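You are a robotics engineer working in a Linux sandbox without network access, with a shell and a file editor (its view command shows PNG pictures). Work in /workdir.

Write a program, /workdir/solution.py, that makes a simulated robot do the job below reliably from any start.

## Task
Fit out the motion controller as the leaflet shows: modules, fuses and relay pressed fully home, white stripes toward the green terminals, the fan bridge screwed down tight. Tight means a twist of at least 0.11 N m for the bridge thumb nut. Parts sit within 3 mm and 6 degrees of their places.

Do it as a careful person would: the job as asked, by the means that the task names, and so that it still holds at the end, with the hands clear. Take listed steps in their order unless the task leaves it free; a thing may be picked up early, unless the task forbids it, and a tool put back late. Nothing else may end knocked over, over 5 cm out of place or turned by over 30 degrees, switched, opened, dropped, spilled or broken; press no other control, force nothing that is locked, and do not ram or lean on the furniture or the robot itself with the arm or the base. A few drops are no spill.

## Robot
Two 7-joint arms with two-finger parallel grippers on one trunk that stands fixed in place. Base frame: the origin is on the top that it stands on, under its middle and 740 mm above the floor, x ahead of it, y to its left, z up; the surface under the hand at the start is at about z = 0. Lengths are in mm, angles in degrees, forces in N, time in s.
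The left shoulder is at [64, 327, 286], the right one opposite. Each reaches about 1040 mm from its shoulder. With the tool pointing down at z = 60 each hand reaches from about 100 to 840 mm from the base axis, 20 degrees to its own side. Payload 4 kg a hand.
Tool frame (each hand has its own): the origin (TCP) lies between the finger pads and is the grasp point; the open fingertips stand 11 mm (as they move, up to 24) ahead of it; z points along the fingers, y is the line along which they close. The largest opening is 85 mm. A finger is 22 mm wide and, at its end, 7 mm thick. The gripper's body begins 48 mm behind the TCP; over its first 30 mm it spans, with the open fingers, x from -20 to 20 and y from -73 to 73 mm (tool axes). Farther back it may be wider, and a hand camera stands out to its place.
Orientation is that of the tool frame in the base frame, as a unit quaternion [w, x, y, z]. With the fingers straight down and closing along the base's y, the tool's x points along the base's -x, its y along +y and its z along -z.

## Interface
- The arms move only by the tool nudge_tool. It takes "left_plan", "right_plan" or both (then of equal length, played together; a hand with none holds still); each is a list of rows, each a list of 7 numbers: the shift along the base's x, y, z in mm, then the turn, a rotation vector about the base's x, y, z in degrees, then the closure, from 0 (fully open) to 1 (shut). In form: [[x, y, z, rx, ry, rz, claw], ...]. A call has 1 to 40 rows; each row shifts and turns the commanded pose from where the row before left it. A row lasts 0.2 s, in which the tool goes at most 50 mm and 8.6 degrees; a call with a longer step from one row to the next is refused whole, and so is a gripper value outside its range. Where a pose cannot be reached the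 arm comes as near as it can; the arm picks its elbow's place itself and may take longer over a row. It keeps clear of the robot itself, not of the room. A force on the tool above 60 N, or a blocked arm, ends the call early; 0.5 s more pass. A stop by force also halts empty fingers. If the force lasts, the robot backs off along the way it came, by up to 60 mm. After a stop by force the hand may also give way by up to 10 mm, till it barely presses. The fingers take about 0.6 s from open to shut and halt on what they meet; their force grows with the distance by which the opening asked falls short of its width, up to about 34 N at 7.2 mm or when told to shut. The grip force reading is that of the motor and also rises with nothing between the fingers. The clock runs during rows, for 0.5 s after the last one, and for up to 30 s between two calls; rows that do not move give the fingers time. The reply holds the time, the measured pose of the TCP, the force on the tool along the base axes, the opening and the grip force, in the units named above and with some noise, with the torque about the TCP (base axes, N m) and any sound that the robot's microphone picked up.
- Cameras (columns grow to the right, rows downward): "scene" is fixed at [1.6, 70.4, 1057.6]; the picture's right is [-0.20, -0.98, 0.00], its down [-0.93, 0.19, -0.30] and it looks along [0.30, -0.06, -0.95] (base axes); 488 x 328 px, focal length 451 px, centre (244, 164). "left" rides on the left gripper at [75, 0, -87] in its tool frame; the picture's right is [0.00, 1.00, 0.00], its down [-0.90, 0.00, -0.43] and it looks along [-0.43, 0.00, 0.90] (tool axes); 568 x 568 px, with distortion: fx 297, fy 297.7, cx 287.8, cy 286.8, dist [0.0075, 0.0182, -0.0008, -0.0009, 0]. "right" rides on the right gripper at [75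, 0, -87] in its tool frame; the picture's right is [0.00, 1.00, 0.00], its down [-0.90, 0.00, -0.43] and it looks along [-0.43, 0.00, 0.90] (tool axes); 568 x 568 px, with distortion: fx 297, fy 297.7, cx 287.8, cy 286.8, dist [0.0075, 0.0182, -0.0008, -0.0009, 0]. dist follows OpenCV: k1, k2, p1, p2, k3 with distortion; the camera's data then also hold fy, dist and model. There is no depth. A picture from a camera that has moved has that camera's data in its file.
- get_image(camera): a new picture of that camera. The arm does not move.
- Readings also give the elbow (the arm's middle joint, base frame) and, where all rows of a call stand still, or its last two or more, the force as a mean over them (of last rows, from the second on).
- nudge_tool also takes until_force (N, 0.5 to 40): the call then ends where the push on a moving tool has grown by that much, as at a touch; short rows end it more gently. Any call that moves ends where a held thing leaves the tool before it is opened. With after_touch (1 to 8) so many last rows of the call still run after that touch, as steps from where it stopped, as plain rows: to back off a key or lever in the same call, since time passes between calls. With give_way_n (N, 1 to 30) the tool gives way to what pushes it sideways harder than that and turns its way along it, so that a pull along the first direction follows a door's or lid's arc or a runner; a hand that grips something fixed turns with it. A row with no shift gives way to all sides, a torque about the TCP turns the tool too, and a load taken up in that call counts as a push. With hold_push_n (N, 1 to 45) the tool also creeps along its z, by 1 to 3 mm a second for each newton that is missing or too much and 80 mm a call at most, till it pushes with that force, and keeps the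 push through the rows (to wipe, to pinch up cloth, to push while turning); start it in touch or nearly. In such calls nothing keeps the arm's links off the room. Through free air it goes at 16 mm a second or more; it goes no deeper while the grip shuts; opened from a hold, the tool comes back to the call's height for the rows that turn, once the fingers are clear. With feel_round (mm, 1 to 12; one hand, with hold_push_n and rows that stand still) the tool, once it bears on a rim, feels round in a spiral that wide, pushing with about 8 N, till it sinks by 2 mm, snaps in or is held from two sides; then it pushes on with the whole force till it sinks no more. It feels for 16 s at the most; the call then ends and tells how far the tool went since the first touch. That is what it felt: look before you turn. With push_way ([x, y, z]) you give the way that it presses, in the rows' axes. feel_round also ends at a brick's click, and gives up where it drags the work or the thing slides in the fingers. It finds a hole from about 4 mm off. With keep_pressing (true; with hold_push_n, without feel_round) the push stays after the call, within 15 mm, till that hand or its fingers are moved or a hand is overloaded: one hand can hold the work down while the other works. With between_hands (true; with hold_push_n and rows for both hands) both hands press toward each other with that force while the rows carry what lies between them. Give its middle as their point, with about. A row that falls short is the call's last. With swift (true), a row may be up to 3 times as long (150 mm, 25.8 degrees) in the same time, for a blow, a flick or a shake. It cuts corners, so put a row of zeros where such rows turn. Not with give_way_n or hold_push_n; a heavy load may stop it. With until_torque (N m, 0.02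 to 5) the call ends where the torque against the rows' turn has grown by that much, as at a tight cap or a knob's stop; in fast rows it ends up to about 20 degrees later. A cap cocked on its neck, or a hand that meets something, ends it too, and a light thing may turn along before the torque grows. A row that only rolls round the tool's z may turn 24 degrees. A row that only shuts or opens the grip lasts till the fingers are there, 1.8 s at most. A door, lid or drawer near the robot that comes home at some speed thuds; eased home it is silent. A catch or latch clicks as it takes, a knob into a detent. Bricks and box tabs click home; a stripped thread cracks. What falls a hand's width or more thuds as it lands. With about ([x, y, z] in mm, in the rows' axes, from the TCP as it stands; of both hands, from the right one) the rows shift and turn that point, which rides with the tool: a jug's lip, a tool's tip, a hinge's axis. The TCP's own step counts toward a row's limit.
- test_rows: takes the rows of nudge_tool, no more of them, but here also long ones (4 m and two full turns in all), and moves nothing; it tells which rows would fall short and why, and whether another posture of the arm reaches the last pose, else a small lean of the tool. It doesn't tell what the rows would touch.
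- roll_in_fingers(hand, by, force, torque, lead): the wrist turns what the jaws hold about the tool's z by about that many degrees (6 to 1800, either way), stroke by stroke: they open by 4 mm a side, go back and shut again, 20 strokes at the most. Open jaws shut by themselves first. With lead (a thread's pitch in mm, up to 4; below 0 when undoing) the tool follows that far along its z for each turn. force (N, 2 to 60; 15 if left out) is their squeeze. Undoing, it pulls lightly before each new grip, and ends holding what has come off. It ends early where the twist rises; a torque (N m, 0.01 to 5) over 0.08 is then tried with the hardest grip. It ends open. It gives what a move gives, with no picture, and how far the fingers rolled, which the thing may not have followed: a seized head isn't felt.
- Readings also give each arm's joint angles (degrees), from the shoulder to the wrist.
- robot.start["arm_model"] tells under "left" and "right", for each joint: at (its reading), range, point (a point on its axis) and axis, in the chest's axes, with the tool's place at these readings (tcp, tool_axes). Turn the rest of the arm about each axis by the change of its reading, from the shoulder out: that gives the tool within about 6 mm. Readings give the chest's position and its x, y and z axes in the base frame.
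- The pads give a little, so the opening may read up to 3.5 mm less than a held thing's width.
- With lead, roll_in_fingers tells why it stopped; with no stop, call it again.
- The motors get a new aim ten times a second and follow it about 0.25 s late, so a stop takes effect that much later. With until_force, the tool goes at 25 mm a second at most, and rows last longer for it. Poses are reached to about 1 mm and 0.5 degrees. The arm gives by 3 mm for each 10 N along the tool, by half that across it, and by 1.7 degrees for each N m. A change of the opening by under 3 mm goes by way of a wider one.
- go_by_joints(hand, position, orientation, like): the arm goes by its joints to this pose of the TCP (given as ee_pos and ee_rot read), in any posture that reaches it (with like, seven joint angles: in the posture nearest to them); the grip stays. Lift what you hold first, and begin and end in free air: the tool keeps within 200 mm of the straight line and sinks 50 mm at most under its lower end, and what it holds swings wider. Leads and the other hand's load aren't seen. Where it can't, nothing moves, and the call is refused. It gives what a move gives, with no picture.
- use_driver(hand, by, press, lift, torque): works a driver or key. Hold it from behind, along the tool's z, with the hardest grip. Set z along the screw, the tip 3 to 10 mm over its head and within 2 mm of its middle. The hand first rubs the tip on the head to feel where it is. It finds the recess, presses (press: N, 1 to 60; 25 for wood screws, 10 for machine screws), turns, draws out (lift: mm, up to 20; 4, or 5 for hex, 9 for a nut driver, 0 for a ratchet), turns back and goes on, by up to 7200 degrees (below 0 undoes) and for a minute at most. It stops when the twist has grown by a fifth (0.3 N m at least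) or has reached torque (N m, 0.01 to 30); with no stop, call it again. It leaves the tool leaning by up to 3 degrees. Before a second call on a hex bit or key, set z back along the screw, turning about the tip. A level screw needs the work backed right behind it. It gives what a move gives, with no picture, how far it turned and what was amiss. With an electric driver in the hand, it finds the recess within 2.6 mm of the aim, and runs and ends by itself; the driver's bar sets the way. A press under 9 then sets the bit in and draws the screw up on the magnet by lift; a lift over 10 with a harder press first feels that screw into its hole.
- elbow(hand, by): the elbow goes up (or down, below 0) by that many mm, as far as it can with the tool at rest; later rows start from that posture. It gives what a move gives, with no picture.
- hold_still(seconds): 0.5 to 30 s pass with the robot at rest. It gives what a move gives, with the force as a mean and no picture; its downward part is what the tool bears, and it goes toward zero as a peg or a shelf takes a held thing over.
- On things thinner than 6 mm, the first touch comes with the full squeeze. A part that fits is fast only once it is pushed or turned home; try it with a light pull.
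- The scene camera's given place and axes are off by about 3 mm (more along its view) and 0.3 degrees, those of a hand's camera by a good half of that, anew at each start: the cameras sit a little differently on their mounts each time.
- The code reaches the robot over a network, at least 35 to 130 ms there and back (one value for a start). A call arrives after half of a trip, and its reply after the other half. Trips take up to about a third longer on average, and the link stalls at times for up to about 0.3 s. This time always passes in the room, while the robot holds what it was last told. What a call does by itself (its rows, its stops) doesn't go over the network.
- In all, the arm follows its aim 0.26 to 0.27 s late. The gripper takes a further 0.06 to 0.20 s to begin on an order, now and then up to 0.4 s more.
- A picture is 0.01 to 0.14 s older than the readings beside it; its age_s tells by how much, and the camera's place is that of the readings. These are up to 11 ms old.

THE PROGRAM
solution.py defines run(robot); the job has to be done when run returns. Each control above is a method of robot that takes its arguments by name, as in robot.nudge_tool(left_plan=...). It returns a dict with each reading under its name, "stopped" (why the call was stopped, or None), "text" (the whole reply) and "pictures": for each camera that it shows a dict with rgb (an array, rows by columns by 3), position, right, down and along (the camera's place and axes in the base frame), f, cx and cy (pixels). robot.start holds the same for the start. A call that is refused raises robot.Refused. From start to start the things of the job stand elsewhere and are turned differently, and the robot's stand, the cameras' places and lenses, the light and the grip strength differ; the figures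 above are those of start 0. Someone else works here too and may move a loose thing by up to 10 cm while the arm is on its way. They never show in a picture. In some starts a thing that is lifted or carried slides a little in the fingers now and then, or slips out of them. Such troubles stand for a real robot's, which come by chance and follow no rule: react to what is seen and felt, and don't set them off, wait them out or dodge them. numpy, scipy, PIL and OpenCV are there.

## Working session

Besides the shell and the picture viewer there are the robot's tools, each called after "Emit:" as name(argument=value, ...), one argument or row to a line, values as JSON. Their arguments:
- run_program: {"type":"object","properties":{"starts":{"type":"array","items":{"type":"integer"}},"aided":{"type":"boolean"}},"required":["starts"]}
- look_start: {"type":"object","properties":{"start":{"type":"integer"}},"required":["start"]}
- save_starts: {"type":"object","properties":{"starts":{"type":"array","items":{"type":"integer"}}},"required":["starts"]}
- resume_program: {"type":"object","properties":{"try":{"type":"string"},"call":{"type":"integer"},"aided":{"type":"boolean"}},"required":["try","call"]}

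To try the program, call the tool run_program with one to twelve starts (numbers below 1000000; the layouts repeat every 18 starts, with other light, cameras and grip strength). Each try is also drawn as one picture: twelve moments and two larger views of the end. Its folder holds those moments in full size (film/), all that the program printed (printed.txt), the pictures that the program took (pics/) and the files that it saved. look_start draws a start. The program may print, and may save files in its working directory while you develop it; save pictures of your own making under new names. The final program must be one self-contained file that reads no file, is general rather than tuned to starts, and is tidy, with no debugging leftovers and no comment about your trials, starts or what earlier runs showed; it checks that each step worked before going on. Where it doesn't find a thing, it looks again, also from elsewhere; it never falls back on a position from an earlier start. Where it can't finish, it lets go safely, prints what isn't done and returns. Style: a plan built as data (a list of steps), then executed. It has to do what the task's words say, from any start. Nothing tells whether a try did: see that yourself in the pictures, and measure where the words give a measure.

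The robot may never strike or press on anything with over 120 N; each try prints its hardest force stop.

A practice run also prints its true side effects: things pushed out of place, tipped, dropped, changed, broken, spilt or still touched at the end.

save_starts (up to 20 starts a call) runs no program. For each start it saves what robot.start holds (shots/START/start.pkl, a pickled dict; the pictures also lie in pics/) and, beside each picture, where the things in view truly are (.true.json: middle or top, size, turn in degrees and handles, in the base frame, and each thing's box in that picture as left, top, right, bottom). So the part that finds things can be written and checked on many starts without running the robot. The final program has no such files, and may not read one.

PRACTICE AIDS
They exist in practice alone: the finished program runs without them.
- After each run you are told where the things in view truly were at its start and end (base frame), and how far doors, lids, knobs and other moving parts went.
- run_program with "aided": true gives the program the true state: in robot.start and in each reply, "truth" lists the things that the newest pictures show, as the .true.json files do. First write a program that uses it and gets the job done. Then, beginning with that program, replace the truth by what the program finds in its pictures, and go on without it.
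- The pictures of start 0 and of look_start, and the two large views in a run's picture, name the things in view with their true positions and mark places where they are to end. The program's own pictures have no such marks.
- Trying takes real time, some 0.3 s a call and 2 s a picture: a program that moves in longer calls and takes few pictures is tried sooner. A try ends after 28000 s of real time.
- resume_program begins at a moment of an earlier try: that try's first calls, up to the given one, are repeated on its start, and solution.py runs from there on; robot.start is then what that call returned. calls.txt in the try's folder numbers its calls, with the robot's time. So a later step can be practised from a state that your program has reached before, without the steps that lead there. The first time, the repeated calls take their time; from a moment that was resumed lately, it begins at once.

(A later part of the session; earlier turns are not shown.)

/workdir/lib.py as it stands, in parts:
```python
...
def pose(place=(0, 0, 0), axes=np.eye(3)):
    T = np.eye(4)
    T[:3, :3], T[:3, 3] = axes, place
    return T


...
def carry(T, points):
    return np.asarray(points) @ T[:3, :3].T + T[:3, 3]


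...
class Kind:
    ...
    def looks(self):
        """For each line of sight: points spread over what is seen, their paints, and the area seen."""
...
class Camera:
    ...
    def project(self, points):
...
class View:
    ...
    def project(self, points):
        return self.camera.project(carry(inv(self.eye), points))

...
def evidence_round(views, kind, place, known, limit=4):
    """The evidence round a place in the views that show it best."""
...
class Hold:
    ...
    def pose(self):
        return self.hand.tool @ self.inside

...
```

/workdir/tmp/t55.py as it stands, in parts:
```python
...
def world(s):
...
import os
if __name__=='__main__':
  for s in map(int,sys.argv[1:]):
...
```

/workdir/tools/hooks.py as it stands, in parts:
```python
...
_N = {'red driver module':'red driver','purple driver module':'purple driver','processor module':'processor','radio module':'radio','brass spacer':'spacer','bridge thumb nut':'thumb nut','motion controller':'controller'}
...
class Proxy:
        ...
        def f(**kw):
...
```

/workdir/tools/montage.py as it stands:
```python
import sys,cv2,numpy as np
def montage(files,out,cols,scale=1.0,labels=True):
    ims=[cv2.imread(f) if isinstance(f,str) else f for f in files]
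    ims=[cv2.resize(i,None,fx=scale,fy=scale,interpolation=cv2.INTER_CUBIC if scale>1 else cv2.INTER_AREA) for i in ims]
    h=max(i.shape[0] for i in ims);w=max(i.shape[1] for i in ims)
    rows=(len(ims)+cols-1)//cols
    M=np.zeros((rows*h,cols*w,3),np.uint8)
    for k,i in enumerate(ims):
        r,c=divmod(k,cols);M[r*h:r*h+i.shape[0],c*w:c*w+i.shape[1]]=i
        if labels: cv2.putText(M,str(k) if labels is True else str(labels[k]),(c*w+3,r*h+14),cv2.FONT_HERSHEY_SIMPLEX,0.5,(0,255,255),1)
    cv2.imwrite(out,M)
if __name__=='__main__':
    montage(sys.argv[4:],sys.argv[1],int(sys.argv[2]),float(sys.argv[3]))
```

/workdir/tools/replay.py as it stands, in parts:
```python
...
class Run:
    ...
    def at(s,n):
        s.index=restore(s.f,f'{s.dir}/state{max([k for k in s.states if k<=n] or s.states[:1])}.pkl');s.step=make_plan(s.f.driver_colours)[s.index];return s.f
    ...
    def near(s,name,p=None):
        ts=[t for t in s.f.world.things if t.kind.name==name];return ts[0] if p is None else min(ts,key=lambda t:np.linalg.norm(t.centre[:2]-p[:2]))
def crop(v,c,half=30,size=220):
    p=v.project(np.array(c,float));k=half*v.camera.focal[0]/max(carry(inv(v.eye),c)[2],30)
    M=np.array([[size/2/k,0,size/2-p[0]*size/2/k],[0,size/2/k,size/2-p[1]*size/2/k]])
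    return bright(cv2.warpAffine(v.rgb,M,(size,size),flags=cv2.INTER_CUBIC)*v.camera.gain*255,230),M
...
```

```bash
cd /workdir && cat src/h_hands.py src/i_looking.py
```

```text
# ---------------------------------------------------------------- the hands

STILL, MOST_ROWS = [0.0] * 6, 40
RANDOM = np.random.default_rng(0)


def upright_at(place):
    """Courses that end at a place with the fingers down."""
    return [(0, [shift(*place) @ turn(Z, yaw) @ DOWN]) for yaw in range(0, 360, 30)]


class Hand:
    """One arm with its gripper and camera: its latest readings and its moves."""

    def __init__(self, robot, name):
        self.robot, self.name, self.side = robot, name, 1 if name == "left" else -1
        self.arm = Arm(robot.start["arm_model"][name], robot.start["chest position"])
        self.camera = Camera(robot.start["pictures"][name])
        self.claw, self.parked, self.snapped, self.stopped, self.text = 0.0, False, False, None, ""
        self.park = np.array([200, 600 * self.side, 390])
        self.read(robot.start)
        self.aim = self.tool

    def read(self, reply):
        w, *xyz = reply[self.name + "_ee_rot"]
        self.tool = pose(reply[self.name + "_ee_pos"], Rotation.from_quat([*xyz, w]).as_matrix())
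        self.joints, self.width = np.array(reply[self.name + "_joint angles"]), reply[self.name + "_width"]

    def call(self, control, aim=None, may_stop=False, **arguments):
        """Gives an order after which the tool is to be at aim, or wherever it comes to."""
        reply = control(**{name: value for name, value in arguments.items() if value is not None})
        self.read(reply)
        self.stopped, self.text = reply["stopped"], reply["text"]
        self.snapped |= "snap" in self.text
        self.aim = self.tool if self.stopped or aim is None else aim
        if self.stopped and "left the tool" in self.stopped:
            raise Failed("it slipped out of the fingers")
        if self.stopped and not may_stop:
            raise Failed(self.stopped)

    def plan(self, rows):
        return {self.name + "_plan": [[*map(float, row), self.claw] for row in rows]}

    def nudge(self, rows, aim=None, **options):
        self.call(self.robot.nudge_tool, aim, any(options.values()), **self.plan(rows), **options)

    def rows_through(self, poses, step, twist=8.4):
        """Rows that take the tool straight from pose to pose, none of them longer than the step and the twist."""
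        rows = []
        for start, end in zip([self.aim, *poses], poses):
            row = np.r_[end[:3, 3] - start[:3, 3], rotvec(end[:3, :3] @ start[:3, :3].T)]
            count = int(max(np.linalg.norm(row[:3]) / step, np.linalg.norm(row[3:]) / twist)) + 1
            rows += [row / count] * count
        return rows

    def move(self, *poses, step=48, touch=None):
        """Goes straight through the poses, by so much a row. With touch, it ends where it meets that force."""
        rows = self.rows_through(poses, step)
        for first in range(0, len(rows), MOST_ROWS - 1):
            self.nudge(rows[first:first + MOST_ROWS - 1] + [STILL], poses[-1], until_force=touch)
            if self.stopped:
                break

    def in_reach(self, poses):
        """Whether the robot could take the tool straight through the poses."""
        try:
            return "fall short" not in self.robot.test_rows(**self.plan(self.rows_through(poses, 2000, 180)))["text"]
        except self.robot.Refused:
            return False

    def set_opening(self, opening):
        """Takes effect with the next rows."""
        self.claw = float(np.clip(1 - opening / FULL_OPENING, 0, 1))

    def grip(self, opening):
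        self.set_opening(opening)
        self.nudge([STILL], self.aim)

    def push_down(self, force, rows=(STILL,) * 7, feel=None):
        """Pushes straight down during the rows; with feel, it feels round so widely for a hole."""
        self.nudge(rows, hold_push_n=force, push_way=[0, 0, -1], feel_round=feel)

    def roll(self, degrees, lead, torque):
        """Screws what is between the fingers onward and leaves them open. Tells whether the twist has reached the torque."""
        self.call(self.robot.roll_in_fingers, may_stop=True, hand=self.name, by=degrees, lead=lead, force=15, torque=torque)
        self.set_opening(self.width)
        return "torque asked for" in self.text

    def look(self):
        rgb = self.robot.get_image(camera=self.name)["pictures"][self.name]["rgb"]
        return View(self.camera, rgb, self.tool).behind([(hand_shape(self.width), self.tool)])

    def strain(self, course):
        """The least strain of a course; infinite if it comes near to where the other hand is parked."""
        ends = carry(course[-1], [(0, 0, 0), (0, 0, -self.arm.hand)])
        other = self.park * (1, -1, 1) + [(0, 0, 0), (0, 0, self.arm.hand)]
        free = np.linalg.norm(ends[:, None] - other, axis=2).min() > 260
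        return self.arm.course(course)[1].min(initial=np.inf) if free else np.inf

    def clear_between(self, start, end, room, load):
        """Whether arm and hand stay clear of things, and the hand near to the straight line, as the joints turn from start to end."""
        postures = np.linspace(start, end, 20)
        path, apart = self.arm.tools(postures), self.arm.apart(self.arm.links(postures)[1])
        places = np.array(path)[:, :3, 3]
        stray = np.linalg.norm(places[:, None] - np.linspace(places[0], places[-1]), axis=2).min(1).max()
        if stray > 190 or places[:, 2].min() < places[[0, -1], 2].min() - 45 or apart.min() < min(40, *apart[[0, -1]] - 5):
            return False
        least = min(20, room.headroom(path[0], load) - 3, room.headroom(path[-1], load) - 3)
        return all(room.headroom(T, load) > least for T in path)

    def turn_joints(self, T, posture):
        """Goes to a pose by the joints; tells whether the robot took the order."""
        x, y, z, w = Rotation.from_matrix(T[:3, :3]).as_quat()
        try:
            self.call(self.robot.go_by_joints, T, hand=self.name, position=T[:3, 3].tolist(), orientation=[w, x, y, z],
                      like=posture.tolist())
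        except self.robot.Refused:
            return False
        return True

    def swing(self, course, room, load, posture):
        """Goes to the start of a course by the joints, if that way is clear."""
        lack = 45 - room.headroom(self.aim, load)
        if lack > 3:
            self.move(shift(z=min(lack, 100)) @ self.aim)
        return self.clear_between(self.joints, posture, room, load) and self.turn_joints(course[0], posture)

    def glide(self, course, room, load, long_way):
        """Goes to the start of a course on a straight line, low over what is in between, if all of it is in reach."""
        line = arc(self.aim, course[0], long_way)
        lifts = room.lifts(line, load)
        path = [shift(z=lift) @ T for lift, T in zip(lifts, line)]
        ahead = [path[0], *every(4, path), *course]
        now, worst = (self.arm.follow(self.joints[None], poses)[1].item() for poses in ([], ahead))
        if lifts.max() > 200 or worst > max(now + 5, BEYOND) or not self.in_reach([path[0], *every(9, path), *course]):
            return False
        self.move(path[0], *every(3, path), course[0])
        if self.claw == 1 and np.all(np.less(gap(self.tool, course[0]), (5, 3))):
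            return True
        return self.turn_joints(course[0], self.joints) or np.all(np.less(gap(self.tool, course[0]), (3, 2)))

    def detour(self, courses, room, load):
        """Goes to some posture from which the joints' way to one of the courses is clear."""
        postures = [posture for _, _, posture in self.swings(courses)[:12:2]]
        for spread, posture in itertools.product(np.linspace(0.3, 2, 60), postures):
            via = (self.joints + posture) / 2 + RANDOM.normal(0, spread, 7) * (20, 20, 10, 20, 10, 10, 10)
            T = self.arm.tools(via[None])[0]
            fit = self.arm.follow(via[None], [])[1] < 60 and 50 < room.headroom(T, load) < 300 and self.strain([T]) < 60
            if fit and all(self.clear_between(*ends, room, load) for ends in ((self.joints, via), (via, posture))):
                if self.turn_joints(T, via):
                    return

    def swings(self, courses):
        """The best (cost, course, posture). A load is rather glided than swung."""
        ways = [(cost + strain + 0.15 * np.abs(posture - self.joints).max() + (200 if self.claw == 1 else 15), course, posture)
                for cost, course in courses for posture, strain in zip(*self.arm.course(course))]
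        return sorted(ways, key=lambda way: way[0])[:40]

    def glides(self, courses):
        """The best (cost, course, long way)."""
        ways = []
        for (cost, course), long_way in itertools.product(courses, (False, True)):
            line = arc(self.aim, course[0], long_way)
            joints, on_the_way = self.arm.follow(self.joints[None], every(6, line))
            strain = max(0.6 * on_the_way.item(), self.arm.follow(joints, course)[1].item())
            ways.append((cost + strain + 0.15 * len(line), course, long_way))
        return sorted(ways, key=lambda way: way[0])[:8]

    def go_at_once(self, courses, room, load):
        """Takes the best way that is open. Returns its course, or None."""
        ways = [(*way, self.swing) for way in self.swings(courses)] + [(*way, self.glide) for way in self.glides(courses)]
        return next((course for _, course, how, go in sorted(ways, key=lambda way: way[0]) if go(course, room, load, how)), None)

    def travel(self, courses, room, load=NO_LOAD):
        """Goes to the start of the best of the (cost, poses), in a posture that suits all its poses. Returns these."""
        self.parked = False
        for attempt in range(5):
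            if attempt % 2:
                self.detour(courses, room, load)
            elif attempt:
                self.go_at_once(upright_at((380, 150 * self.side, 220) + RANDOM.uniform(-40, 40, 3)), room, load)
            course = self.go_at_once(courses, room, load)
            if course:
                return course
        raise Failed("the arm found no way there")


# ---------------------------------------------------------------- getting about and looking

LOOKOUTS = ((380, 430, 70), (380, 230, 70), (360, 0, 70), (300, -100, -10), (290, 120, -30), (330, 420, -70))  # x, y, yaw
BOARD_SIGHTS = ((80, 25), (170, -10), (-90, 5), (0, -15))  # yaw and lean of the tool
CLOSE_SIGHTS = np.array([(25, 70, 70), (25, -70, 70), (-45, 0, 65), (-75, 0, 85)])  # where the part is in the tool frame


class Scout:
    """The two hands, of which one works while the other is parked, and what they have seen."""

    def __init__(self, robot):
        self.hands, self.world = [Hand(robot, name) for name in HANDS], World()
        self.surveys, self.driver_colours = 0, None

    def park(self, hand):
        if not hand.parked:
            with contextlib.suppress(Failed):
                hand.travel(upright_at(hand.park), Room(self.world.relief()))
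                hand.parked = True

    def go(self, hand, courses):
        """Parks the other hand, opens this one and takes it to the start of the best of the (cost, poses). Returns these."""
        self.park(self.hands[hand is self.hands[0]])
        if hand.claw:
            hand.grip(FULL_OPENING)
        return hand.travel(courses, Room(self.world.relief()))

    def look_from(self, hand, choices):
        """A view for each list of (cost, poses) that the hand can get to."""
        views = []
        for courses in choices:
            with contextlib.suppress(Failed):
                self.go(hand, courses)
                views.append(hand.look())
        return views

    def overview(self, hand):
        """Views of the hand's side of the table, each time from somewhat different places."""
        choices = []
        for lookout in LOOKOUTS:
            x, y, yaw = lookout + RANDOM.uniform(-30, 30, 3) * (self.surveys > 0)
            choices.append([(abs(more), [shift(x, hand.side * y, 240) @ turn(Z, hand.side * yaw + more) @ DOWN]) for more in (0, 25, -25)])
        views = self.look_from(hand, choices)
        if views and not self.surveys:
            hand.camera.balance([view.rgb for view in views])
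        return views

    def board_views(self, hand):
        middle = shift(*self.world.board.pose[:2, 3], 20)
        room, choices = Room(self.world.relief()), []
        for yaw, lean in BOARD_SIGHTS:
            courses = []
            for more, other in itertools.product(range(-60, 61, 20), (lean, 0, -lean)):
                T = middle @ turn(Z, hand.side * yaw + more) @ turn(Y, other) @ DOWN @ shift(-35, 0, -105)
                lack = max(25 - room.headroom(T), 0)
                courses.append((abs(more) + 3 * abs(other - lean) + lack, [shift(z=lack) @ T]))
            choices.append(courses)
        return [view.behind(self.world.on_board()) for view in self.look_from(hand, choices)]

    def survey(self, parts):
        """Looks the table over with both hands, and finds the board, the trays and those of the parts that aren't fitted."""
        views = [view for hand in self.hands for view in self.overview(hand)]
        self.surveys += 1
        old, world = self.world, World(Table(views))
        world.take_in(views, ["controller"])
        if world.board is None:
            raise Failed("the controller is not to be seen")
        for thing in old.over_board():
            world.add(replace(thing, pose=world.board.pose @ inv(old.board.pose) @ thing.pose))
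        for name in ("module tray", "fan bridge", "fan tray"):
            world.take_in(views, [name])
        self.world = world
        near = [view for hand in self.hands[::-1] for view in self.board_views(hand)]
        if self.driver_colours is None:
            world.move_board(calibrate(near, MARKS, world.board.pose))
            judge_blur(near, TERMINALS[::2], world.board.pose)
            self.driver_colours = [bar_colour(near, bar, world.board.pose) for bar in COLOUR_BARS]
        else:
            world.move_board(refine(near, MARKS, world.board.pose, FLAT, softens=(3, 2, 2, 1.2, 0.6, 0.6)))
        world.take_in(views + near, parts(self.driver_colours))
        for tray in world.things[1:]:
            if tray.kind.flat:
                tray.pose = locate_flat(views, tray.kind, tray.pose, [(thing.kind.shape, thing.pose) for thing in world.loose])

    def viewpoints(self, hand, thing, distance):
        """The (cost, tool pose) from which a hand can look at a part; after a mishap, chance has a say in the costs."""
        room, points = Room(self.world.relief()), []
        for sight, lean, yaw in itertools.product(CLOSE_SIGHTS * distance, (0, 20, -20), range(0, 360, 30)):
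            T = shift(*thing.centre) @ turn(Z, yaw) @ turn(Y, lean) @ DOWN @ shift(*-sight)
            lack = max(22 - room.headroom(T), 0)
            cost = abs(lean) + 0.7 * lack + 0.3 * sight[2] + RANDOM.uniform(0, 20) * bool(thing.mishaps)
            if lack < 200:
                points.append((cost + hand.strain([shift(z=lack) @ T]), shift(z=lack) @ T))
        return sorted(points, key=lambda point: point[0])

    def views_of(self, thing, distance):
        """Views from three sides of where a part should be, by the hand that gets there more easily."""
        points, views = {hand: self.viewpoints(hand, thing, distance) for hand in self.hands}, []
        hand = min(self.hands, key=lambda hand: np.mean([min(cost, 200) for cost, _ in points[hand][:12]] or 200) + 12 * hand.parked)

        def sameness(T):
            line = (T @ MOUNT)[:3, 3] - thing.centre
            return sum(3 * max(42 - angle(line, view.eye[:3, 3] - thing.centre), 0) for view in views)

        for _ in range(3):
            self.go(hand, sorted(((cost + sameness(T), [T]) for cost, T in points[hand]), key=lambda course: course[0])[:16])
            views.append(hand.look())
        return views

    def relocate(self, views, thing):
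        """Corrects a part's pose; tells whether the views show it."""
        world = self.world
        views = [view.behind(world.blockers(thing)) for view in views]
        T = locate(views, thing.kind, thing.pose, world.shapes(thing), world.ground(), world.ground(BOARD_TOP + 1).grown(-2))
        thing.pose = thing.pose if T is None else T
        return T is not None

    def inspect(self, thing):
        """Finds the exact pose of a part, and of those beside it. If it isn't there, it looks round from higher up."""
        world, close = self.world, 1.8 if thing.kind.shape.radius > 50 else 1
        for _ in range(3):
            views = self.views_of(thing, close)
            if self.relocate(views, thing):
                for other in world.beside(thing):
                    self.relocate(views, other)
                return
            thing.mishaps += 1
            views += self.views_of(thing, 2.3)
            nearby = find(views, [thing.kind], world.shapes(thing), world.chance())
            if not nearby:
                break
            thing.pose = nearby[0].pose
        world.things.remove(thing)
        raise Lost("it is not where it was")

    def seen_at(self, view, thing, T, spread):
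        """The pose of a thing that should be at T, or None if the view doesn't show it there."""
        kind = thing.kind
        view = view.behind(self.world.on_board() if kind.flat else self.world.blockers(thing))
        T = refine([view], MARKS if kind.flat else [kind.shape], T, spread, softens=(2, 1.2, 1.2, 0.6, 0.6))
        evidences = evidence_round([view], kind, carry(T, kind.shape.centre), [] if kind.flat else self.world.shapes(thing))
        return T if evidences and present(evidences, kind, T) else None

    def follow_board(self, view):
        """Keeps up with small shifts of the board."""
        board = self.world.board
        T = self.seen_at(view, board, board.pose, (0.7, 0.7, 0.001, 0.001, 0.001, 0.4))
        if T is None or np.any(np.greater(gap(T, board.pose), (4, 2))):
            raise Lost("the board is not where it was")
        self.world.move_board(T)
```

```bash
cd /workdir && cat src/j_handling.py src/k_plan.py; cat tools/hooks.py; cat tools/replay.py; cat tmp/t59.py
```

```text
# ---------------------------------------------------------------- handling parts

@dataclass
class Hold:
    """A part in a hand."""

    thing: Thing
    leg: Leg
    inside: np.ndarray  # the part's pose in the tool frame

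    @property
    def hand(self):
        return self.leg.hand

    @property
    def pose(self):
        return self.hand.tool @ self.inside

    @property
    def firm(self):
        return self.hand.claw == 1 and self.leg.widths[0] < self.hand.width < self.leg.widths[1]

    def tool_for(self, T):
        return T @ inv(self.inside)

    def above(self, T):
        return self.pose[2, 3] - T[2, 3]

    def lower(self, T, touch):
        """Goes straight down till the part touches, at the latest somewhat under the height of T."""
        self.hand.move(shift(z=-self.above(T) - 0.45 * touch) @ self.hand.aim, step=3, touch=touch)


def press(hold, seat):
    """Presses a module, relay or fuse into its socket. One that is in it already may have snapped before."""
    hand, fresh = hold.hand, hold.above(seat) > 2
    hand.snapped = False
    hold.lower(seat, 12)
    if not hand.snapped and hold.above(seat) > 3:
        hand.push_down(18, feel=3)
    if hold.above(seat) < 4:
        hand.push_down(14, [STILL] * 4)
    if not hand.snapped and hold.above(seat) < 4:
        hand.push_down(28)
    if not hand.snapped and (fresh or hold.above(seat) > 1):
        raise Failed("it did not snap into its socket")


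def slide(hold, seat, short=0):
    """Slides a part down its studs to so far short of its seat, feeling round wherever it catches."""
    for _ in range(4):
        hold.lower(seat, 4)
        if hold.above(seat) < short + 1.3:
            return
        hold.hand.push_down(9, feel=3)
    raise Failed("it did not slide down")


def screw(hold, seat):
    """Puts a thumb nut on its thread and turns it tight."""
    slide(hold, seat, THREAD_LENGTH + 1)
    if not any(hold.hand.roll(1300, THREAD_PITCH, NUT_TORQUE) for _ in range(3)):
        raise Failed("it did not get tight")


class Fitter(Scout):
    """Picks parts up, turns them over where need be, and brings them home."""

    def pick(self, thing, leg):
        """Shuts a hand on a part, after a last look."""
        hand, tool = leg.hand, leg.start @ leg.grasp
        self.go(hand, leg.courses)
        start = self.seen_at(hand.look(), thing, leg.start, (0.5, 0.5, 0.001, 0.001, 0.001, 1.5))
        if start is None or np.any(np.greater(gap(start, leg.start), (2.5, 8))):
            raise Failed("it is not where it was")
        tool = start @ leg.grasp
        hand.grip(leg.opening)
        hand.move(raised(tool, 35))
        try:
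            hand.move(tool, step=4, touch=4)
            if gap(hand.tool, tool)[0] > (2 if hand.stopped else 4):
                raise Failed("the fingers met something" if hand.stopped else "the arm fell short of it")
            hand.grip(0)
            hold = Hold(thing, replace(leg, start=start), inv(hand.tool) @ start)
            hold.inside = shift(y=-(hold.inside @ leg.grasp)[1, 3]) @ hold.inside
            if not hold.firm:
                raise Failed(f"the fingers shut to {hand.width:.0f} mm, which doesn't fit the part")
        except Failed:
            self.withdraw(leg)
            raise
        return hold

    def withdraw(self, leg):
        leg.hand.grip(leg.opening)
        leg.hand.move(raised(leg.hand.aim, RETREAT), step=15)

    def bring(self, hold, T, height):
        """Lifts the part and takes it to that height over a pose."""
        hand, tool = hold.hand, hold.tool_for(T)
        hold.thing.driven = False
        hand.move(raised(hand.aim, 10), step=5, touch=5)
        if hand.stopped:
            raise Failed("it is stuck")
        hand.move(raised(hand.aim, LIFT - 10), step=15)
        shape = hold.thing.kind.shape
        load = carry(hold.inside, box_points(shape.low, shape.high, 10))
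        hand.travel([(0, [raised(tool, max(height, LIFT)), tool])], Room(self.world.relief(hold.thing)), load)
        if not hold.firm:
            raise Failed("it slipped out of the fingers")
        if height < LIFT:
            hand.move(raised(tool, height), step=5, touch=5)
        if hand.stopped and gap(hand.tool, tool)[0] > 7:
            raise Failed("something is in the way")

    def look_in_hand(self, hold):
        """Corrects the part's pose in the hand, freely if it is seen to have slid. Returns the view."""
        hand, shape = hold.hand, hold.thing.kind.shape
        view, spreads = hand.look(), ((0.4, 0.3, 0.3, 0.4, 0.6, 0.6), (0.4, 0.3, 4, 0.6, 1.5, 0.8))
        poses = [refine([view], [shape], hold.pose, spread, hand.tool, strict=True) for spread in spreads]
        hold.inside = inv(hand.tool) @ poses[np.argmin(mismatches([view], shape, poses) + (0, 0.12))]
        return view.behind([(shape, hold.pose)])

    def put_down(self, hold, T):
        self.bring(hold, T, 8)
        hold.hand.move(raised(hold.tool_for(T), -3), step=3, touch=2.5)

    def line_up(self, hold, step):
        """Takes the part to just over its socket or studs. Returns its seat."""
        board, hand, height = self.world.board, hold.hand, step.entry - step.seat
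        local = inv(board.pose) @ hold.leg.target
        self.bring(hold, hold.leg.target, height + 12)
        self.follow_board(self.look_in_hand(hold))
        tool = hold.tool_for(board.pose @ local)
        if np.any(np.greater(gap(tool, board.pose @ local @ hold.leg.grasp), (6, 14))):
            raise Failed("it has slid too far in the fingers")
        hand.move(shift(z=height + 4) @ tool)
        return board.pose @ local

    def carry_out(self, thing, leg, step):
        """One leg of the part's route. After a mishap the part goes back where it lay, unless it is in its place."""
        hold = self.pick(thing, leg)
        try:
            if leg.last:
                step.means(hold, leg.target if step.entered(self.world.board, thing.pose) else self.line_up(hold, step))
                thing.driven = True
            else:
                self.put_down(hold, leg.target)
                thing.mishaps, thing.fetched = 0, not leg.routed
        except Failed:
            if hold.firm and not step.entered(self.world.board, hold.pose):
                with contextlib.suppress(Failed):
                    self.put_down(hold, hold.leg.start)
            raise
        finally:
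            thing.pose = hold.pose
            if not step.entered(self.world.board, hold.pose):
                thing.pose = thing.kind.settled(hold.pose, float(self.world.ground().under(thing.centre)))
            self.withdraw(leg)

    def check(self, hand, thing, step):
        """Looks whether the part that the hand has just left is home."""
        hand.grip(FULL_OPENING)
        view, board = hand.look(), self.world.board
        self.follow_board(view.behind([(thing.kind.shape, thing.pose)]))
        seat = min(thing.kind.twins(step.seat_on(board)), key=lambda T: gap(T, thing.pose)[1])
        T = self.seen_at(view, thing, seat, (0.15, 0.15, 3, 1, 1, 1))
        if T is None or not step.home(board, T):
            raise Failed("it is not seen to be home")
        thing.pose, thing.fitted = seat, True

    def choose(self, step):
        """The part for a step: one that is in its place already, else the one that promises least trouble."""
        board = self.world.board
        things = [thing for thing in self.world.loose if thing.kind.name == step.part]
        if not things:
            raise Lost("it is not to be seen")
        return min(things, key=lambda thing: np.linalg.norm(thing.centre - step.seat_on(board)[:3, 3]) + 60 * thing.mishaps
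                   + 2 * angle(thing.kind.plain(thing.pose)[:3, 2], Z) - 1000 * step.entered(board, thing.pose))

    def next_leg(self, thing, step):
        """The part to move next, and how: the one for the step or, if no hand can get at it, one beside it."""
        world, kind = self.world, thing.kind
        tilts = np.array([angle(T[:3, 2], Z) for T in (np.eye(4), *kind.rests)]) - angle(thing.pose[:3, 2], Z)
        if step.entered(world.board, thing.pose):
            stops = (0,)
        elif np.abs(tilts).min() < 4 or kind.shape.radius > 50:
            stops = (0, 1, 2) if thing.mishaps < 4 else ()
        else:
            stops = (1, 0, 2) if thing.mishaps < 4 else ()
        for part in (thing, *world.beside(thing)):
            leg = Router(world, self.hands, part, step.seat_on(world.board)).first_leg(stops if part is thing else ())
            if leg:
                return part, leg
        thing.mishaps += 1
        raise Failed("no hand can get hold of it where it lies")

    def advance(self, step):
        """Takes a part one leg further. Tells whether the step is done."""
        thing, board = self.choose(step), self.world.board
        self.inspect(thing)
        if thing.driven and step.home(board, thing.pose):
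            thing.pose, thing.fitted = step.seat_on(board), True
            return True
        thing, leg = self.next_leg(thing, step)
        try:
            self.carry_out(thing, leg, step)
        except Failed:
            thing.mishaps += 1
            thing.misses += [(leg.hand, T @ leg.grasp) for T in (leg.start, leg.target)]
            raise
        if leg.last:
            self.check(leg.hand, thing, step)
        return leg.last


# ---------------------------------------------------------------- the plan

THREAD_PITCH, THREAD_LENGTH, NUT_TORQUE = 0.8, 4.6, 0.16
ROUNDS = 14


@dataclass(frozen=True)
class Step:
    """A part and its place: x and y on the board, and the heights of its foot where it enters and where it is home."""

    part: str
    place: str
    at: tuple
    entry: float
    seat: float
    means: Callable

    def __str__(self):
        return f"{self.part} ({self.place})"

    def seat_on(self, board):
        return board.pose @ shift(*self.at, self.seat)

    def offset(self, board, T):
        """How far a pose is beside the seat, above it, and turned from it."""
        kind = KINDS[self.part]
        local = inv(self.seat_on(board)) @ kind.plain(T)
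        return np.linalg.norm(local[:2, 3]), local[2, 3], turns_between(kind, local[None, :3, :3], np.eye(3)[None]).item()

    def entered(self, board, T):
        return bool(np.all(np.less(self.offset(board, T), (3, self.entry - self.seat - 1.5, 10))))

    def home(self, board, T):
        return bool(np.all(np.less(np.abs(self.offset(board, T)), (2, 1.6, 5))))


def make_plan(driver_colours):
    """The leaflet's steps. Bars on the board tell which colour of driver goes where."""
    plugs = [(f"{colour} driver", f"axis {k + 1}") for k, colour in enumerate(driver_colours)]
    plugs += [("blue fuse", "15 A"), ("yellow fuse", "20 A"), ("relay", "relay"), ("radio", "radio"), ("processor", "processor")]
    studs = (("first stud", (-STUD_X, STUD_Y)), ("second stud", (STUD_X, STUD_Y)))
    return [
        *[Step(part, f"{socket} socket", SOCKETS[socket][0], SOCKET_TOP, 14.0, press) for part, socket in plugs],
        *[Step("spacer", stud, at, STUD_TOP, BOARD_TOP, slide) for stud, at in studs],
        Step("fan bridge", "both studs", (0, STUD_Y), STUD_TOP, 41.6, slide),
        *[Step("thumb nut", stud, at, STUD_TOP, 45.6, screw) for stud, at in studs],
    ]


def parts_for(driver_colours):
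    return [step.part for step in make_plan(driver_colours)]


def execute(fitter, step):
    """Goes at a step till it is done; where something is lost, or mishaps pile up, the table is looked over anew."""
    mishaps, lost = 0, False
    for _ in range(ROUNDS):
        try:
            if lost:
                lost = False
                fitter.survey(parts_for)
            if fitter.advance(step):
                return True
        except Failed as trouble:
            print(f"{step}: {trouble}")
            mishaps += 1
            lost = isinstance(trouble, Lost) or mishaps % 4 == 0
    return False


def first_survey(fitter):
    for _ in range(3):
        try:
            fitter.survey(parts_for)
            return True
        except Failed as trouble:
            print(f"Survey: {trouble}")
    return False


def run(robot):
    fitter = Fitter(robot)
    if first_survey(fitter):
        left = make_plan(fitter.driver_colours)
        while left and execute(fitter, left[0]):
            print(f"Fitted: {left.pop(0)}")
        print("Not done: " + ", ".join(map(str, left)) if left else "The controller is fitted out.")
    else:
        print("Not done: nothing is fitted, as the controller was not found.")
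    for hand in fitter.hands:
        fitter.park(hand)


# ================================================================ DEV HOOKS
LIMIT_MIN, STEPS, DROPS = eval(open('/workdir/tmp/dev.txt').read())
import pickle, time, traceback, resource
np.set_printoptions(suppress=True, linewidth=200, precision=1)
_N = {'red driver module':'red driver','purple driver module':'purple driver','processor module':'processor','radio module':'radio','brass spacer':'spacer','bridge thumb nut':'thumb nut','motion controller':'controller'}
class D: n = 0; t = 0; truth = None; looks = []; f = None; joints = {}; a = q = 0; t0 = time.time(); limit = LIMIT_MIN * 60
def log(*a):
    if D.f is None: D.f = open('log.txt', 'w')
    print(f'{D.n:4d} {D.t:6.0f}', *a, file=D.f, flush=True)
class Proxy:
    def __init__(s, r): s.r = r; s.start = r.start; s.Refused = r.Refused
    def __getattr__(s, name):
        def f(**kw):
            try: rep = getattr(s.r, name)(**kw)
            except s.r.Refused as e:
                log('REFUSED', name, str(e)[:150], np.array(kw.get('position', 0)), np.array(kw.get('like', 0)), 'from', D.joints.get(kw.get('hand'))); raise
            if name == 'test_rows': D.n += 1; 'short' in rep['text'] and log('short', rep['text'][-150:]); return rep
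            D.n += 1; dt = rep.get('time_s', D.t) - D.t; D.t += dt
            if name == 'get_image': D.truth = rep.get('truth'); return rep
            h = kw.get('hand') or ('left' if 'left_plan' in kw else 'right')
            D.joints[h] = np.array(rep[h + '_joint angles'])
            extra = [l[:70] for l in rep['text'].split('\n') if not l.startswith(('left_', 'right_', 'chest', 'time_s', 'left j', 'right j', 'truth'))]
            opts = {k: v for k, v in kw.items() if k in ('until_force', 'hold_push_n', 'feel_round', 'by')}
            log('   .', name[:5], h[0], opts or '', np.array(rep[h + '_ee_pos']), 'F', np.array(rep[h + '_wrist_force']), 'w', rep[h + '_width'], extra or '', f'{dt:.0f}s' if name[0] == 'g' else '')
            return rep
        return f
def versus(kind, T):
    c = carry(T, kind.shape.centre); yaw = np.degrees(np.arctan2(T[1, 0], T[0, 0])); s = f'{c} T{angle(T[:3, 2], Z):.0f} yaw{yaw:.0f}'
    ts = [t for t in D.truth or [] if _N.get(t['name'], t['name']) == kind.name]
    if ts:
        t = min(ts, key=lambda t: np.linalg.norm(c - t['centre'])); s += f" | err {c - t['centre']} true T{t.get('tilt')} yaw{t.get('yaw')}"
    return s
def wrap(owner, name, after=None, before=None):
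    old = owner[name] if isinstance(owner, dict) else getattr(owner, name)
    def new(*a, **k):
        t0 = time.process_time(); b = before(*a, **k) if before else None
        try: r = old(*a, **k)
        except Failed as e: log('FAIL in', name, ':', e); raise
        if after: after(r, time.process_time() - t0, b, *a, **k)
        return r
    owner.__setitem__(name, new) if isinstance(owner, dict) else setattr(owner, name, new)
def _look(v, dt, b, hand):
    D.looks.append(dict(n=D.n, hand=hand.name, tool=v.tool, width=hand.width, truth=D.truth)); v.n = D.n
    with open('looks.pkl', 'ab') as f: pickle.dump(D.looks[-1], f)
wrap(Hand, 'look', _look)
wrap(globals(), 'locate', lambda T, dt, b, views, kind, T0, *a: log('locate', kind.name, f'q{D.q:.1f} a{D.a:.2f}', 'NONE near ' + versus(kind, T0) if T is None else versus(kind, T), f'{dt:.0f}s'))
wrap(globals(), 'agreement', lambda m, *a: setattr(D, 'a', m))
wrap(globals(), 'present', None, lambda *a: setattr(D, 'a', 0))
def _tl(T): return round(angle(T[:3, 2], -Z))
wrap(Router, 'first_leg', lambda g, dt, b, r, n: log('NO LEG') if g is None else log('leg', g.hand.name, 'last' if g.last else f'to {g.target[:3, 3]}', f'c{g.cost:.0f}+{g.whole_cost - g.cost:.0f} tilts {_tl(g.start @ g.grasp)},{_tl(g.target @ g.grasp)} w{g.widths[0]:.0f}-{g.widths[1]:.0f} o{g.opening:.1f}', 'grasp', g.grasp[:3, 3], f'{dt:.0f}s'))
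wrap(Fitter, 'look_in_hand', lambda v, dt, b, s, h: log('in hand', offset_from(h.inside, b, carry(b, h.thing.kind.shape.centre)), versus(h.thing.kind, h.pose)), lambda s, h: h.inside.copy())
wrap(Scout, 'seen_at', lambda T, dt, b, s, v, th, T0, sp: log('seen', th.kind.name, None if T is None else offset_from(T, T0, carry(T0, th.kind.shape.centre)), f'q{D.q:.1f} a{D.a:.2f}'))
wrap(globals(), 'judge', lambda m, *a: setattr(D, 'q', m.quality))
wrap(Hold, 'lower', lambda r, dt, b, h, T, touch: log('lowered', (inv(T) @ h.pose)[:3, 3]))
wrap(Fitter, 'withdraw', None, lambda s, leg: log('release', (inv(leg.target) @ leg.hand.tool @ inv(leg.grasp))[:3, 3]))
def _late(*a):
    if time.time() - D.t0 > D.limit: raise Timeout
wrap(Scout, 'survey', None, _late)
wrap(Scout, 'survey', lambda r, dt, b, s, p: log('survey', f'{dt:.0f}s', s.driver_colours, [(t.kind.name, t.centre.round()[:2].tolist()) for t in s.world.things if not t.fitted], [h.camera.blur for h in s.hands]))
wrap(Hand, 'detour', lambda r, dt, b, h, *a: log('detour', h.joints, f'{dt:.0f}s'))
_nudge, _dice = Hand.nudge, np.random.default_rng()
def _dropping(s, rows, aim=None, **o):
    if s.claw == 1 and len(rows) > 3 and not any(o.values()) and _dice.random() < DROPS * len(rows) / 30:
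        k = _dice.integers(2, len(rows)); plan = s.plan(rows[:k]); plan[s.name + '_plan'][-1][6] = 0.3; log('INJECTED DROP')
        s.call(s.robot.nudge_tool, None, **plan); s.turn_joints(s.tool, s.joints); raise Failed('it slipped out of the fingers (injected)')
    return _nudge(s, rows, aim, **o)
Hand.nudge = _dropping
wrap(Hand, 'glide', lambda r, dt, b, h, c, room, load, way: log('glide', bool(r), way, np.array(gap(h.tool, c[0])), h.joints))
wrap(Hand, 'swing', lambda r, dt, b, h, *a: r and log('swing', 'LOADED' * (h.claw == 1), h.joints))
class Timeout(Exception): pass
def snapshot(s, step):
    w = s.world
    pickle.dump(dict(n=D.n, t=D.t, step=str(step), index=make_plan(s.driver_colours).index(step), colours=s.driver_colours, surveys=s.surveys, table={k: np.packbits(v) for k, v in vars(w.table).items()},
        things=[(t.kind.name, t.pose, t.driven, t.fitted, t.mishaps, [(h.name, T) for h, T in t.misses]) for t in w.things],
        hands=[(h.camera.mount, h.camera.gain, h.camera.blur, h.aim, h.claw, h.parked, h.joints, h.tool) for h in s.hands]), open(f'state{D.n}.pkl', 'wb'))
    log('=====', step, resource.getrusage(0).ru_maxrss // 1024, 'MB', f'real {time.time() - D.t0:.0f} cpu {time.process_time():.0f}')
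    if time.time() - D.t0 > D.limit: raise Timeout
wrap(Fitter, 'advance', None, snapshot)
def restore(s, path):
    S = pickle.load(open(path, 'rb')); table = Table.__new__(Table)
    for k, v in S['table'].items(): setattr(table, k, np.unpackbits(v)[:GRID[..., 0].size].reshape(GRID.shape[:2]) > 0)
    s.world, s.driver_colours, s.surveys = World(table), S['colours'], S['surveys']; hs = {h.name: h for h in s.hands}
    s.world.things = [Thing(KINDS[n], T, d, f, False, *k, misses=[(hs[h], P) for h, P in m]) for n, T, d, f, *k, m in S['things']]
    for h, v in zip(s.hands, S['hands']): h.camera.mount, h.camera.gain, h.camera.blur, h.aim, h.claw, h.parked, h.joints, h.tool = v
    D.n, D.t = S['n'], S['t']; return S['index']
_run = run
def run(robot):
    robot = Proxy(robot)
    try:
        if 'arm_model' in robot.start:
            pickle.dump({k: v for k, v in robot.start.items() if k != 'pictures'} | dict(pictures={h: dict(robot.start['pictures'][h], rgb=np.zeros((568, 568, 0))) for h in HANDS}), open('start.pkl', 'wb'))
            if STEPS is None: return _run(robot)
            fitter = Fitter(robot); first_survey(fitter); plan = make_plan(fitter.driver_colours)
            for k in STEPS:
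                if not execute(fitter, plan[k]): break
                print('Fitted', plan[k])
            return
        folder, n, count = open('/workdir/tmp/resume.txt').read().split()[:3]
        first = pickle.load(open(f'/workdir/runs/{folder}/start.pkl', 'rb')); pickle.dump(first, open('start.pkl', 'wb'))
        robot.start = first | robot.start | dict(pictures=first['pictures']); fitter = Fitter(robot)
        k = restore(fitter, f'/workdir/runs/{folder}/state{n}.pkl')
        for step in make_plan(fitter.driver_colours)[k:k + int(count)]:
            if not execute(fitter, step): break
            print('Fitted', step)
    except Timeout: print('dev time limit')
    except Exception: log(traceback.format_exc()); raise
import sys,glob,pickle,os;sys.path.insert(0,'/workdir/tools');sys.path.insert(0,'/workdir')
import devlib
from devlib import *
from devlib import _N
from montage import montage
import data
from data import bright
devlib.D.f=open(os.devnull,'w')
class R: pass
class Run:
    def __init__(s,name):
        s.dir=f'/workdir/runs/{name}';s.looks={}
        with open(s.dir+'/looks.pkl','rb') as f:
            while True:
                try: l=pickle.load(f);s.looks[l['n']]=l
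                except EOFError: break
        s.states=sorted(int(os.path.basename(p)[5:-4]) for p in glob.glob(s.dir+'/state*.pkl'))
        r=R();r.start=pickle.load(open(s.dir+'/start.pkl','rb'));s.f=Fitter(r);s.hands={h.name:h for h in s.f.hands}
        pics=sorted(glob.glob(s.dir+'/pics/*.png'),key=lambda p:int(os.path.basename(p).split('_')[0]));pics=[p for p in pics if not os.path.basename(p).startswith('000')]
        s.pics=dict(zip(sorted(s.looks),pics))
    def at(s,n):
        s.index=restore(s.f,f'{s.dir}/state{max([k for k in s.states if k<=n] or s.states[:1])}.pkl');s.step=make_plan(s.f.driver_colours)[s.index];return s.f
    def view(s,n):
        l=s.looks[n];rgb=cv2.imread(s.pics[n])[...,::-1].copy();devlib.D.truth=l['truth']
        v=View(s.hands[l['hand']].camera,rgb,l['tool']).behind([(hand_shape(l['width']),l['tool'])]);v.n=n;return v
    def views(s,a,b): return [s.view(n) for n in sorted(s.looks) if a<=n<=b]
    def near(s,name,p=None):
        ts=[t for t in s.f.world.things if t.kind.name==name];return ts[0] if p is None else min(ts,key=lambda t:np.linalg.norm(t.centre[:2]-p[:2]))
def crop(v,c,half=30,size=220):
    p=v.project(np.array(c,float));k=half*v.camera.focal[0]/max(carry(inv(v.eye),c)[2],30)
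    M=np.array([[size/2/k,0,size/2-p[0]*size/2/k],[0,size/2/k,size/2-p[1]*size/2/k]])
    return bright(cv2.warpAffine(v.rgb,M,(size,size),flags=cv2.INTER_CUBIC)*v.camera.gain*255,230),M
def outline(v,shape,T,c=None,half=30,size=220,im=None,col=(0,255,0)):
    c=carry(T,shape.centre) if c is None else c;im0,M=crop(v,c,half,size);im=im0 if im is None else im
    for _,o,b,t in shape.solids[-8:]:
        px=v.project(carry(T,[(*q,z) for q in o for z in(b,t)]))@M[:,:2].T+M[:,2];cv2.polylines(im,[cv2.convexHull(np.int32(px))],True,col,1)
    return im
import sys;sys.path.insert(0,'/workdir/tools')
from replay import *
ims=[]
def lines(v,shape,T,c,half,size,im,col):
    _,M=crop(v,c,half,size)
    for _,o,b,t in shape.solids:
        px=v.project(carry(T,[(*q,t) for q in o]))@M[:,:2].T+M[:,2];cv2.polylines(im,[np.int32(px)],True,col,1)
for a in sys.argv[1:]:
    name,n=a.split(':');n=int(n);r=Run('017_start'+name);f=r.at(n-1)
    views=[r.view(k) for k in [k for k in sorted(r.looks) if k<=n][-3:]]
    t=f.choose(r.step);ok=f.relocate(views,t);print(a,ok,versus(t.kind,t.pose))
    for v in views:
        im=outline(v,t.kind.shape,t.pose,half=45,size=330)
        for o in f.world.things:
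            if o.kind.flat and np.linalg.norm(o.centre-t.centre)<200: lines(v,o.kind.shape,o.pose,t.centre,45,330,im,(255,0,0))
        ims.append(im)
montage(ims,'tmp/m.png',3,1)
```

```bash
cd /workdir && cat > tmp/t60.py <<'E'
import sys;sys.path.insert(0,'/workdir/tools')
from replay import *
for d in sorted(glob.glob('runs/01[67]_start*')):
    name=os.path.basename(d)
    try: r=Run(name)
    except Exception as e: print(name,e);continue
    if not r.states: continue
    try: f=r.at(r.states[0])
    except Exception as e: print(name,'x',e);continue
    truth={}
    for n in sorted(r.looks):
        if n<=r.states[0]:
            for t in r.looks[n]['truth'] or []: truth[t['name']]=t
    s=name
    for t in f.world.things:
        if t.kind.flat:
            k=[v for k,v in truth.items() if _N.get(k,k)==t.kind.name]
            if not k: s+=f' | {t.kind.name} no truth';continue
            k=k[0];yaw=np.degrees(np.arctan2(t.pose[1,0],t.pose[0,0]))
            s+=f" | {t.kind.name[:3]} {(t.centre-k['centre'])[:2]} {(yaw-k['yaw']+180)%360-180:.1f}"
    print(s)
print(list(truth))
E
OMP_NUM_THREADS=1 python tmp/t60.py; ls runs | tail -30; ls shots | head -30
```

```text
014_start12
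014_start13
014_start14
014_start16
014_start17
014_start2
014_start3
014_start6
014_start8
014_start9
015_start4
016_start0
016_start13
016_start16
016_start2
016_start6
016_start9
017_start19
017_start20
017_start21
017_start22
017_start23
017_start25
017_start27
017_start29
017_start30
017_start33
017_start34
017_start35
018_start15
0
1
10
11
12
13
14
15
16
17
2
3
4
5
6
7
8
9Traceback (most recent call last):
  File "/workdir/tmp/t60.py", line 17, in <module>
    k=[v for k,v in truth.items() if _N.get(k,k)==t.kind.name]
                                     ^^
NameError: name '_N' is not defined
```

```bash
cd /workdir && sed -i 's/^from replay import \*/from replay import *\nfrom devlib import _N/' tmp/t60.py && OMP_NUM_THREADS=1 python tmp/t60.py; cat tmp/t24.py; cat tools/data.py
```

```text
016_start0 | con [ 0.11 -0.02] -0.1 | module tray no truth | fan tray no truth
016_start13 | con [-0.32 -0.26] 0.0 | module tray no truth | fan tray no truth
016_start16 | con [ 0.01 -0.01] -0.4 | module tray no truth | fan tray no truth
016_start2 | con [-0.22 -0.01] 0.2 | module tray no truth | fan tray no truth
016_start6 | con [-0.24  0.37] -0.1 | module tray no truth | fan tray no truth
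016_start9 | con [0.08 0.39] 0.1 | module tray no truth | fan tray no truth
017_start19 | con [-0.01  0.3 ] -0.7 | module tray no truth | fan tray no truth
017_start20 | con [-0.04  0.06] -0.1 | module tray no truth | fan tray no truth
017_start21 | con [-0.06 -0.45] 0.0 | module tray no truth | fan tray no truth
017_start22 | con [-0.12  0.06] -0.1 | module tray no truth | fan tray no truth
017_start23 | con [0.04 0.04] 0.0 | module tray no truth | fan tray no truth
017_start25 | con [0.11 0.05] 0.0 | module tray no truth | fan tray no truth
017_start27 | con [0.02 0.32] 0.1 | module tray no truth | fan tray no truth
017_start29 | con [-0.29  0.32] -0.1 | module tray no truth | fan tray no truth
017_start30 | con [1.6  0.08] -0.1 | module tray no truth | fan tray no truth
017_start33 | con [ 0.38 -0.15] 0.5 | module tray no truth | fan tray no truth
017_start34 | con [-0.05  0.07] -0.4 | module tray no truth | fan tray no truth
017_start35 | con [0.15 0.33] -0.0 | module tray no truth | fan tray no truth
['motion controller', 'brass spacer', 'fan bridge', 'red driver module', 'purple driver module', 'blue fuse', 'yellow fuse', 'relay', 'processor module', 'radio module', 'bridge thumb nut']
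import sys,time;sys.path.insert(0,'tools')
from data import *
import data,lib
N={'red driver module':'red driver','purple driver module':'purple driver','processor module':'processor','radio module':'radio','brass spacer':'spacer','bridge thumb nut':'thumb nut','motion controller':'controller'}
class R: pass
for s in map(int,sys.argv[1:]):
    D=load(s);cams,V=views(D);r=R();r.start=pickle.load(open(f'shots/{s}/start.pkl','rb'));f=Fitter(r);truth=D['truth'];del D
    V=[v for v in V if v.tag in('survey','board')]
    f.overview=lambda h:[v for v in V if v.tag=='survey' and v.hand==h.name]
    f.board_views=lambda h:[v.behind(f.world.on_board()) for v in V if v.tag=='board' and v.hand==h.name]
    t0=time.time();f.survey(parts_for);out=[]
    B=pickle.load(open('/workdir/tmp/cal.pkl','rb'))[s][0]
    ex=pickle.load(open(f'tmp/exact{s}.pkl','rb'))
    for th in f.world.things:
        d=min([np.linalg.norm(th.centre-t['centre']) for t in truth if N.get(t['name'],t['name'])==th.kind.name] or [-1])
        if th.kind.flat: out.append(f"{th.kind.name[0]}{np.round(gap([T for n,T in ex if n==th.kind.name][0],th.pose),1)}")
        elif d>6: out.append(f'{th.kind.name} d{d:.0f}')
    rs=[]
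    for bar in COLOUR_BARS:
        total=np.zeros(3)
        for v in V:
            k=Sketch(v,bar,f.world.board.pose)
            if v.tag=='board' and k.window: k.colour();total+=(k.cover*k.free[...,None]).sum((0,1))*(k.paints==PAINT_NAMES.index('purple'))@k.colours
        rs.append(total[0]/total[2])
    print(s,round(time.time()-t0),len(f.world.things),''.join(c[0] for c in f.driver_colours),np.array(rs),' '.join(out),flush=True)
import pickle,cv2,numpy as np,sys
sys.path.insert(0,'/workdir/tools');sys.path.insert(0,'/workdir')
from montage import montage
np.set_printoptions(suppress=True,linewidth=160,precision=2)
STARTS=[0,2,3,4,5,6,9,10,12,13,16,17]
def load(s):
    import glob
    D=pickle.load(open(sorted(glob.glob(f'/workdir/runs/00[89]_start{s}/shots.pkl'))[0],'rb'))
    for p in D['shots']: p['rgb']=cv2.imdecode(p['png'],1)
    return D
def bright(im,k=210): return (255*np.clip(im/k,0,1)**.75).astype(np.uint8)[...,::-1].copy()
from lib import *
def views(D):
    cams={h:Camera([p for p in D['shots'] if p['hand']==h][0]) for h in HANDS}
    for h in HANDS: cams[h].balance([p['rgb'] for p in D['shots'] if p['hand']==h and p['tag']=='survey'])
    V=[]
    for p in D['shots']:
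        v=View(cams[p['hand']],p['rgb'],p['tool']).behind([(hand_shape(p['width']),p['tool'])]);v.tag=p['tag'];v.hand=p['hand'];V.append(v)
    return cams,V
def true_pose(t,shape): return shift(*t['centre'])@turn(Z,t['yaw'])@shift(*-shape.centre)
def show(v,shape,T,size=130,soften=0.01):
    s=Sketch(v,shape,T,soften)
    if not s.window: return np.zeros((2*size,size,3),np.uint8)
    s.colour();k=size/max(s.image.shape[:2]);out=np.zeros((2*size,size,3),np.uint8)
    for i,im in enumerate((s.image,s.drawn*(0.4+.6*s.free[...,None]))):
        im=cv2.resize(bright(im*255,230),None,fx=k,fy=k,interpolation=cv2.INTER_CUBIC)[:size,:size];out[i*size:i*size+im.shape[0],:im.shape[1]]=im
    return out
def fit_params(make,p,samples,free=(1,1,1,0,0,1),iters=4,h=0.25,sig=1.0):
    """samples: list of [views,T]; make(**p)->Shape or list; joint GN with poses eliminated"""
    p=dict(p);names=list(p);p0=np.array([p[n] for n in names],float);x=p0.copy()
    def mk(x):
        s=make(**dict(zip(names,x)));return s if isinstance(s,list) else [s]
    for it in range(iters):
        base=mk(x);n=len(x);var=[(mk(x+h*e),mk(x-h*e)) for e in np.eye(n)]
        H=np.eye(n)/sig**2;g=-(x-p0)/sig**2;back=[]
        for smp in samples:
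            Vs,T=smp[:2];fr=np.flatnonzero(smp[2] if len(smp)>2 else free);m=len(fr);A=np.zeros((n+m,n+m));b=np.zeros(n+m);about=carry(T,base[0].centre)
            for v in Vs:
              for k,sh in enumerate(base):
                s=Sketch(v,sh,T,.5)
                if not s.window: continue
                bg=fill_in(s.image,(s.inside<.03)*s.free)
                def res(shape,T):
                    q=Sketch(v,shape,T,.5,s.window)
                    return (q.colour(bg)*s.free[...,None]).reshape(-1,3) if q.window else 0
                r=res(sh,T);J=[(res(c[k],T)-res(a[k],T))/(2*h) for a,c in var]
                for j in fr:
                    e=np.eye(6)[j]*(h if j<3 else 1.0);J.append((res(sh,nudged(T,about,-e))-res(sh,nudged(T,about,e)))/(2*e.sum()))
                size=(r**2).sum(1);w=(s.inside.ravel()>.01)/(max(np.median(size[s.inside.ravel()>.01]),4e-4)+size/3)/30
                J=np.array(J).reshape(n+m,-1);W=np.repeat(w,3);A+=(J*W)@J.T;b+=(J*W)@r.ravel()
            P=np.linalg.inv(A[n:,n:]+np.eye(m)*.1);H+=A[:n,:n]-A[:n,n:]@P@A[n:,:n];g+=b[:n]-A[:n,n:]@P@b[n:];back.append((P,A[n:,:n],b[n:],fr,about))
        dx=np.clip(np.linalg.solve(H,g)*1.2,-1,1);x+=dx
        for smp,(P,B,b,fr,about) in zip(samples,back):
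            st=np.zeros(6);st[fr]=np.clip(P@(b-B@dx),-2,2);smp[1]=nudged(smp[1],about,st)
    print({k:round(float(v),2) for k,v in zip(names,x)},'last',np.abs(dx).max().round(2))
    return dict(zip(names,x))
_c={}
def calibrated(s):
    if s not in _c:
        D=load(s);cams,V=views(D);T,c=pickle.load(open('/workdir/tmp/cal.pkl','rb'))[s]
        for h in HANDS: cams[h].mount,cams[h].blur=c[h]
        truth=D['truth']
        _c[s]=(truth,V,T)
    return _c[s]
```

```bash
cd /workdir && cat > tmp/t61.py <<'E'
import sys;sys.path.insert(0,'/workdir/tools')
from replay import *
def lines(v,shape,T,c,half,size,im,col):
    _,M=crop(v,c,half,size)
    for _,o,b,t in shape.solids:
        px=v.project(carry(T,[(*q,t) for q in o]))@M[:,:2].T+M[:,2];cv2.polylines(im,[np.int32(px*16)],True,col,1,cv2.LINE_AA,4)
if __name__=='__main__':
  ims=[]
  for d in sorted(glob.glob('runs/017_start*')):
    name=os.path.basename(d);r=Run(name);f=r.at(r.states[0])
    views=r.views(0,r.states[0])
    t=r.near(sys.argv[1])
    v=evidence_round(views,t.kind,t.centre,[],4)[0].view
    im,_=crop(v,t.centre,150,380);lines(v,t.kind.shape,t.pose,t.centre,150,380,im,(255,0,0))
    cv2.putText(im,name[9:],(5,20),0,.7,(0,0,255),2);ims.append(im)
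  montage(ims,'tmp/m.png',4,1)
E
OMP_NUM_THREADS=1 python tmp/t61.py "module tray"
```

```text
(no output)
```

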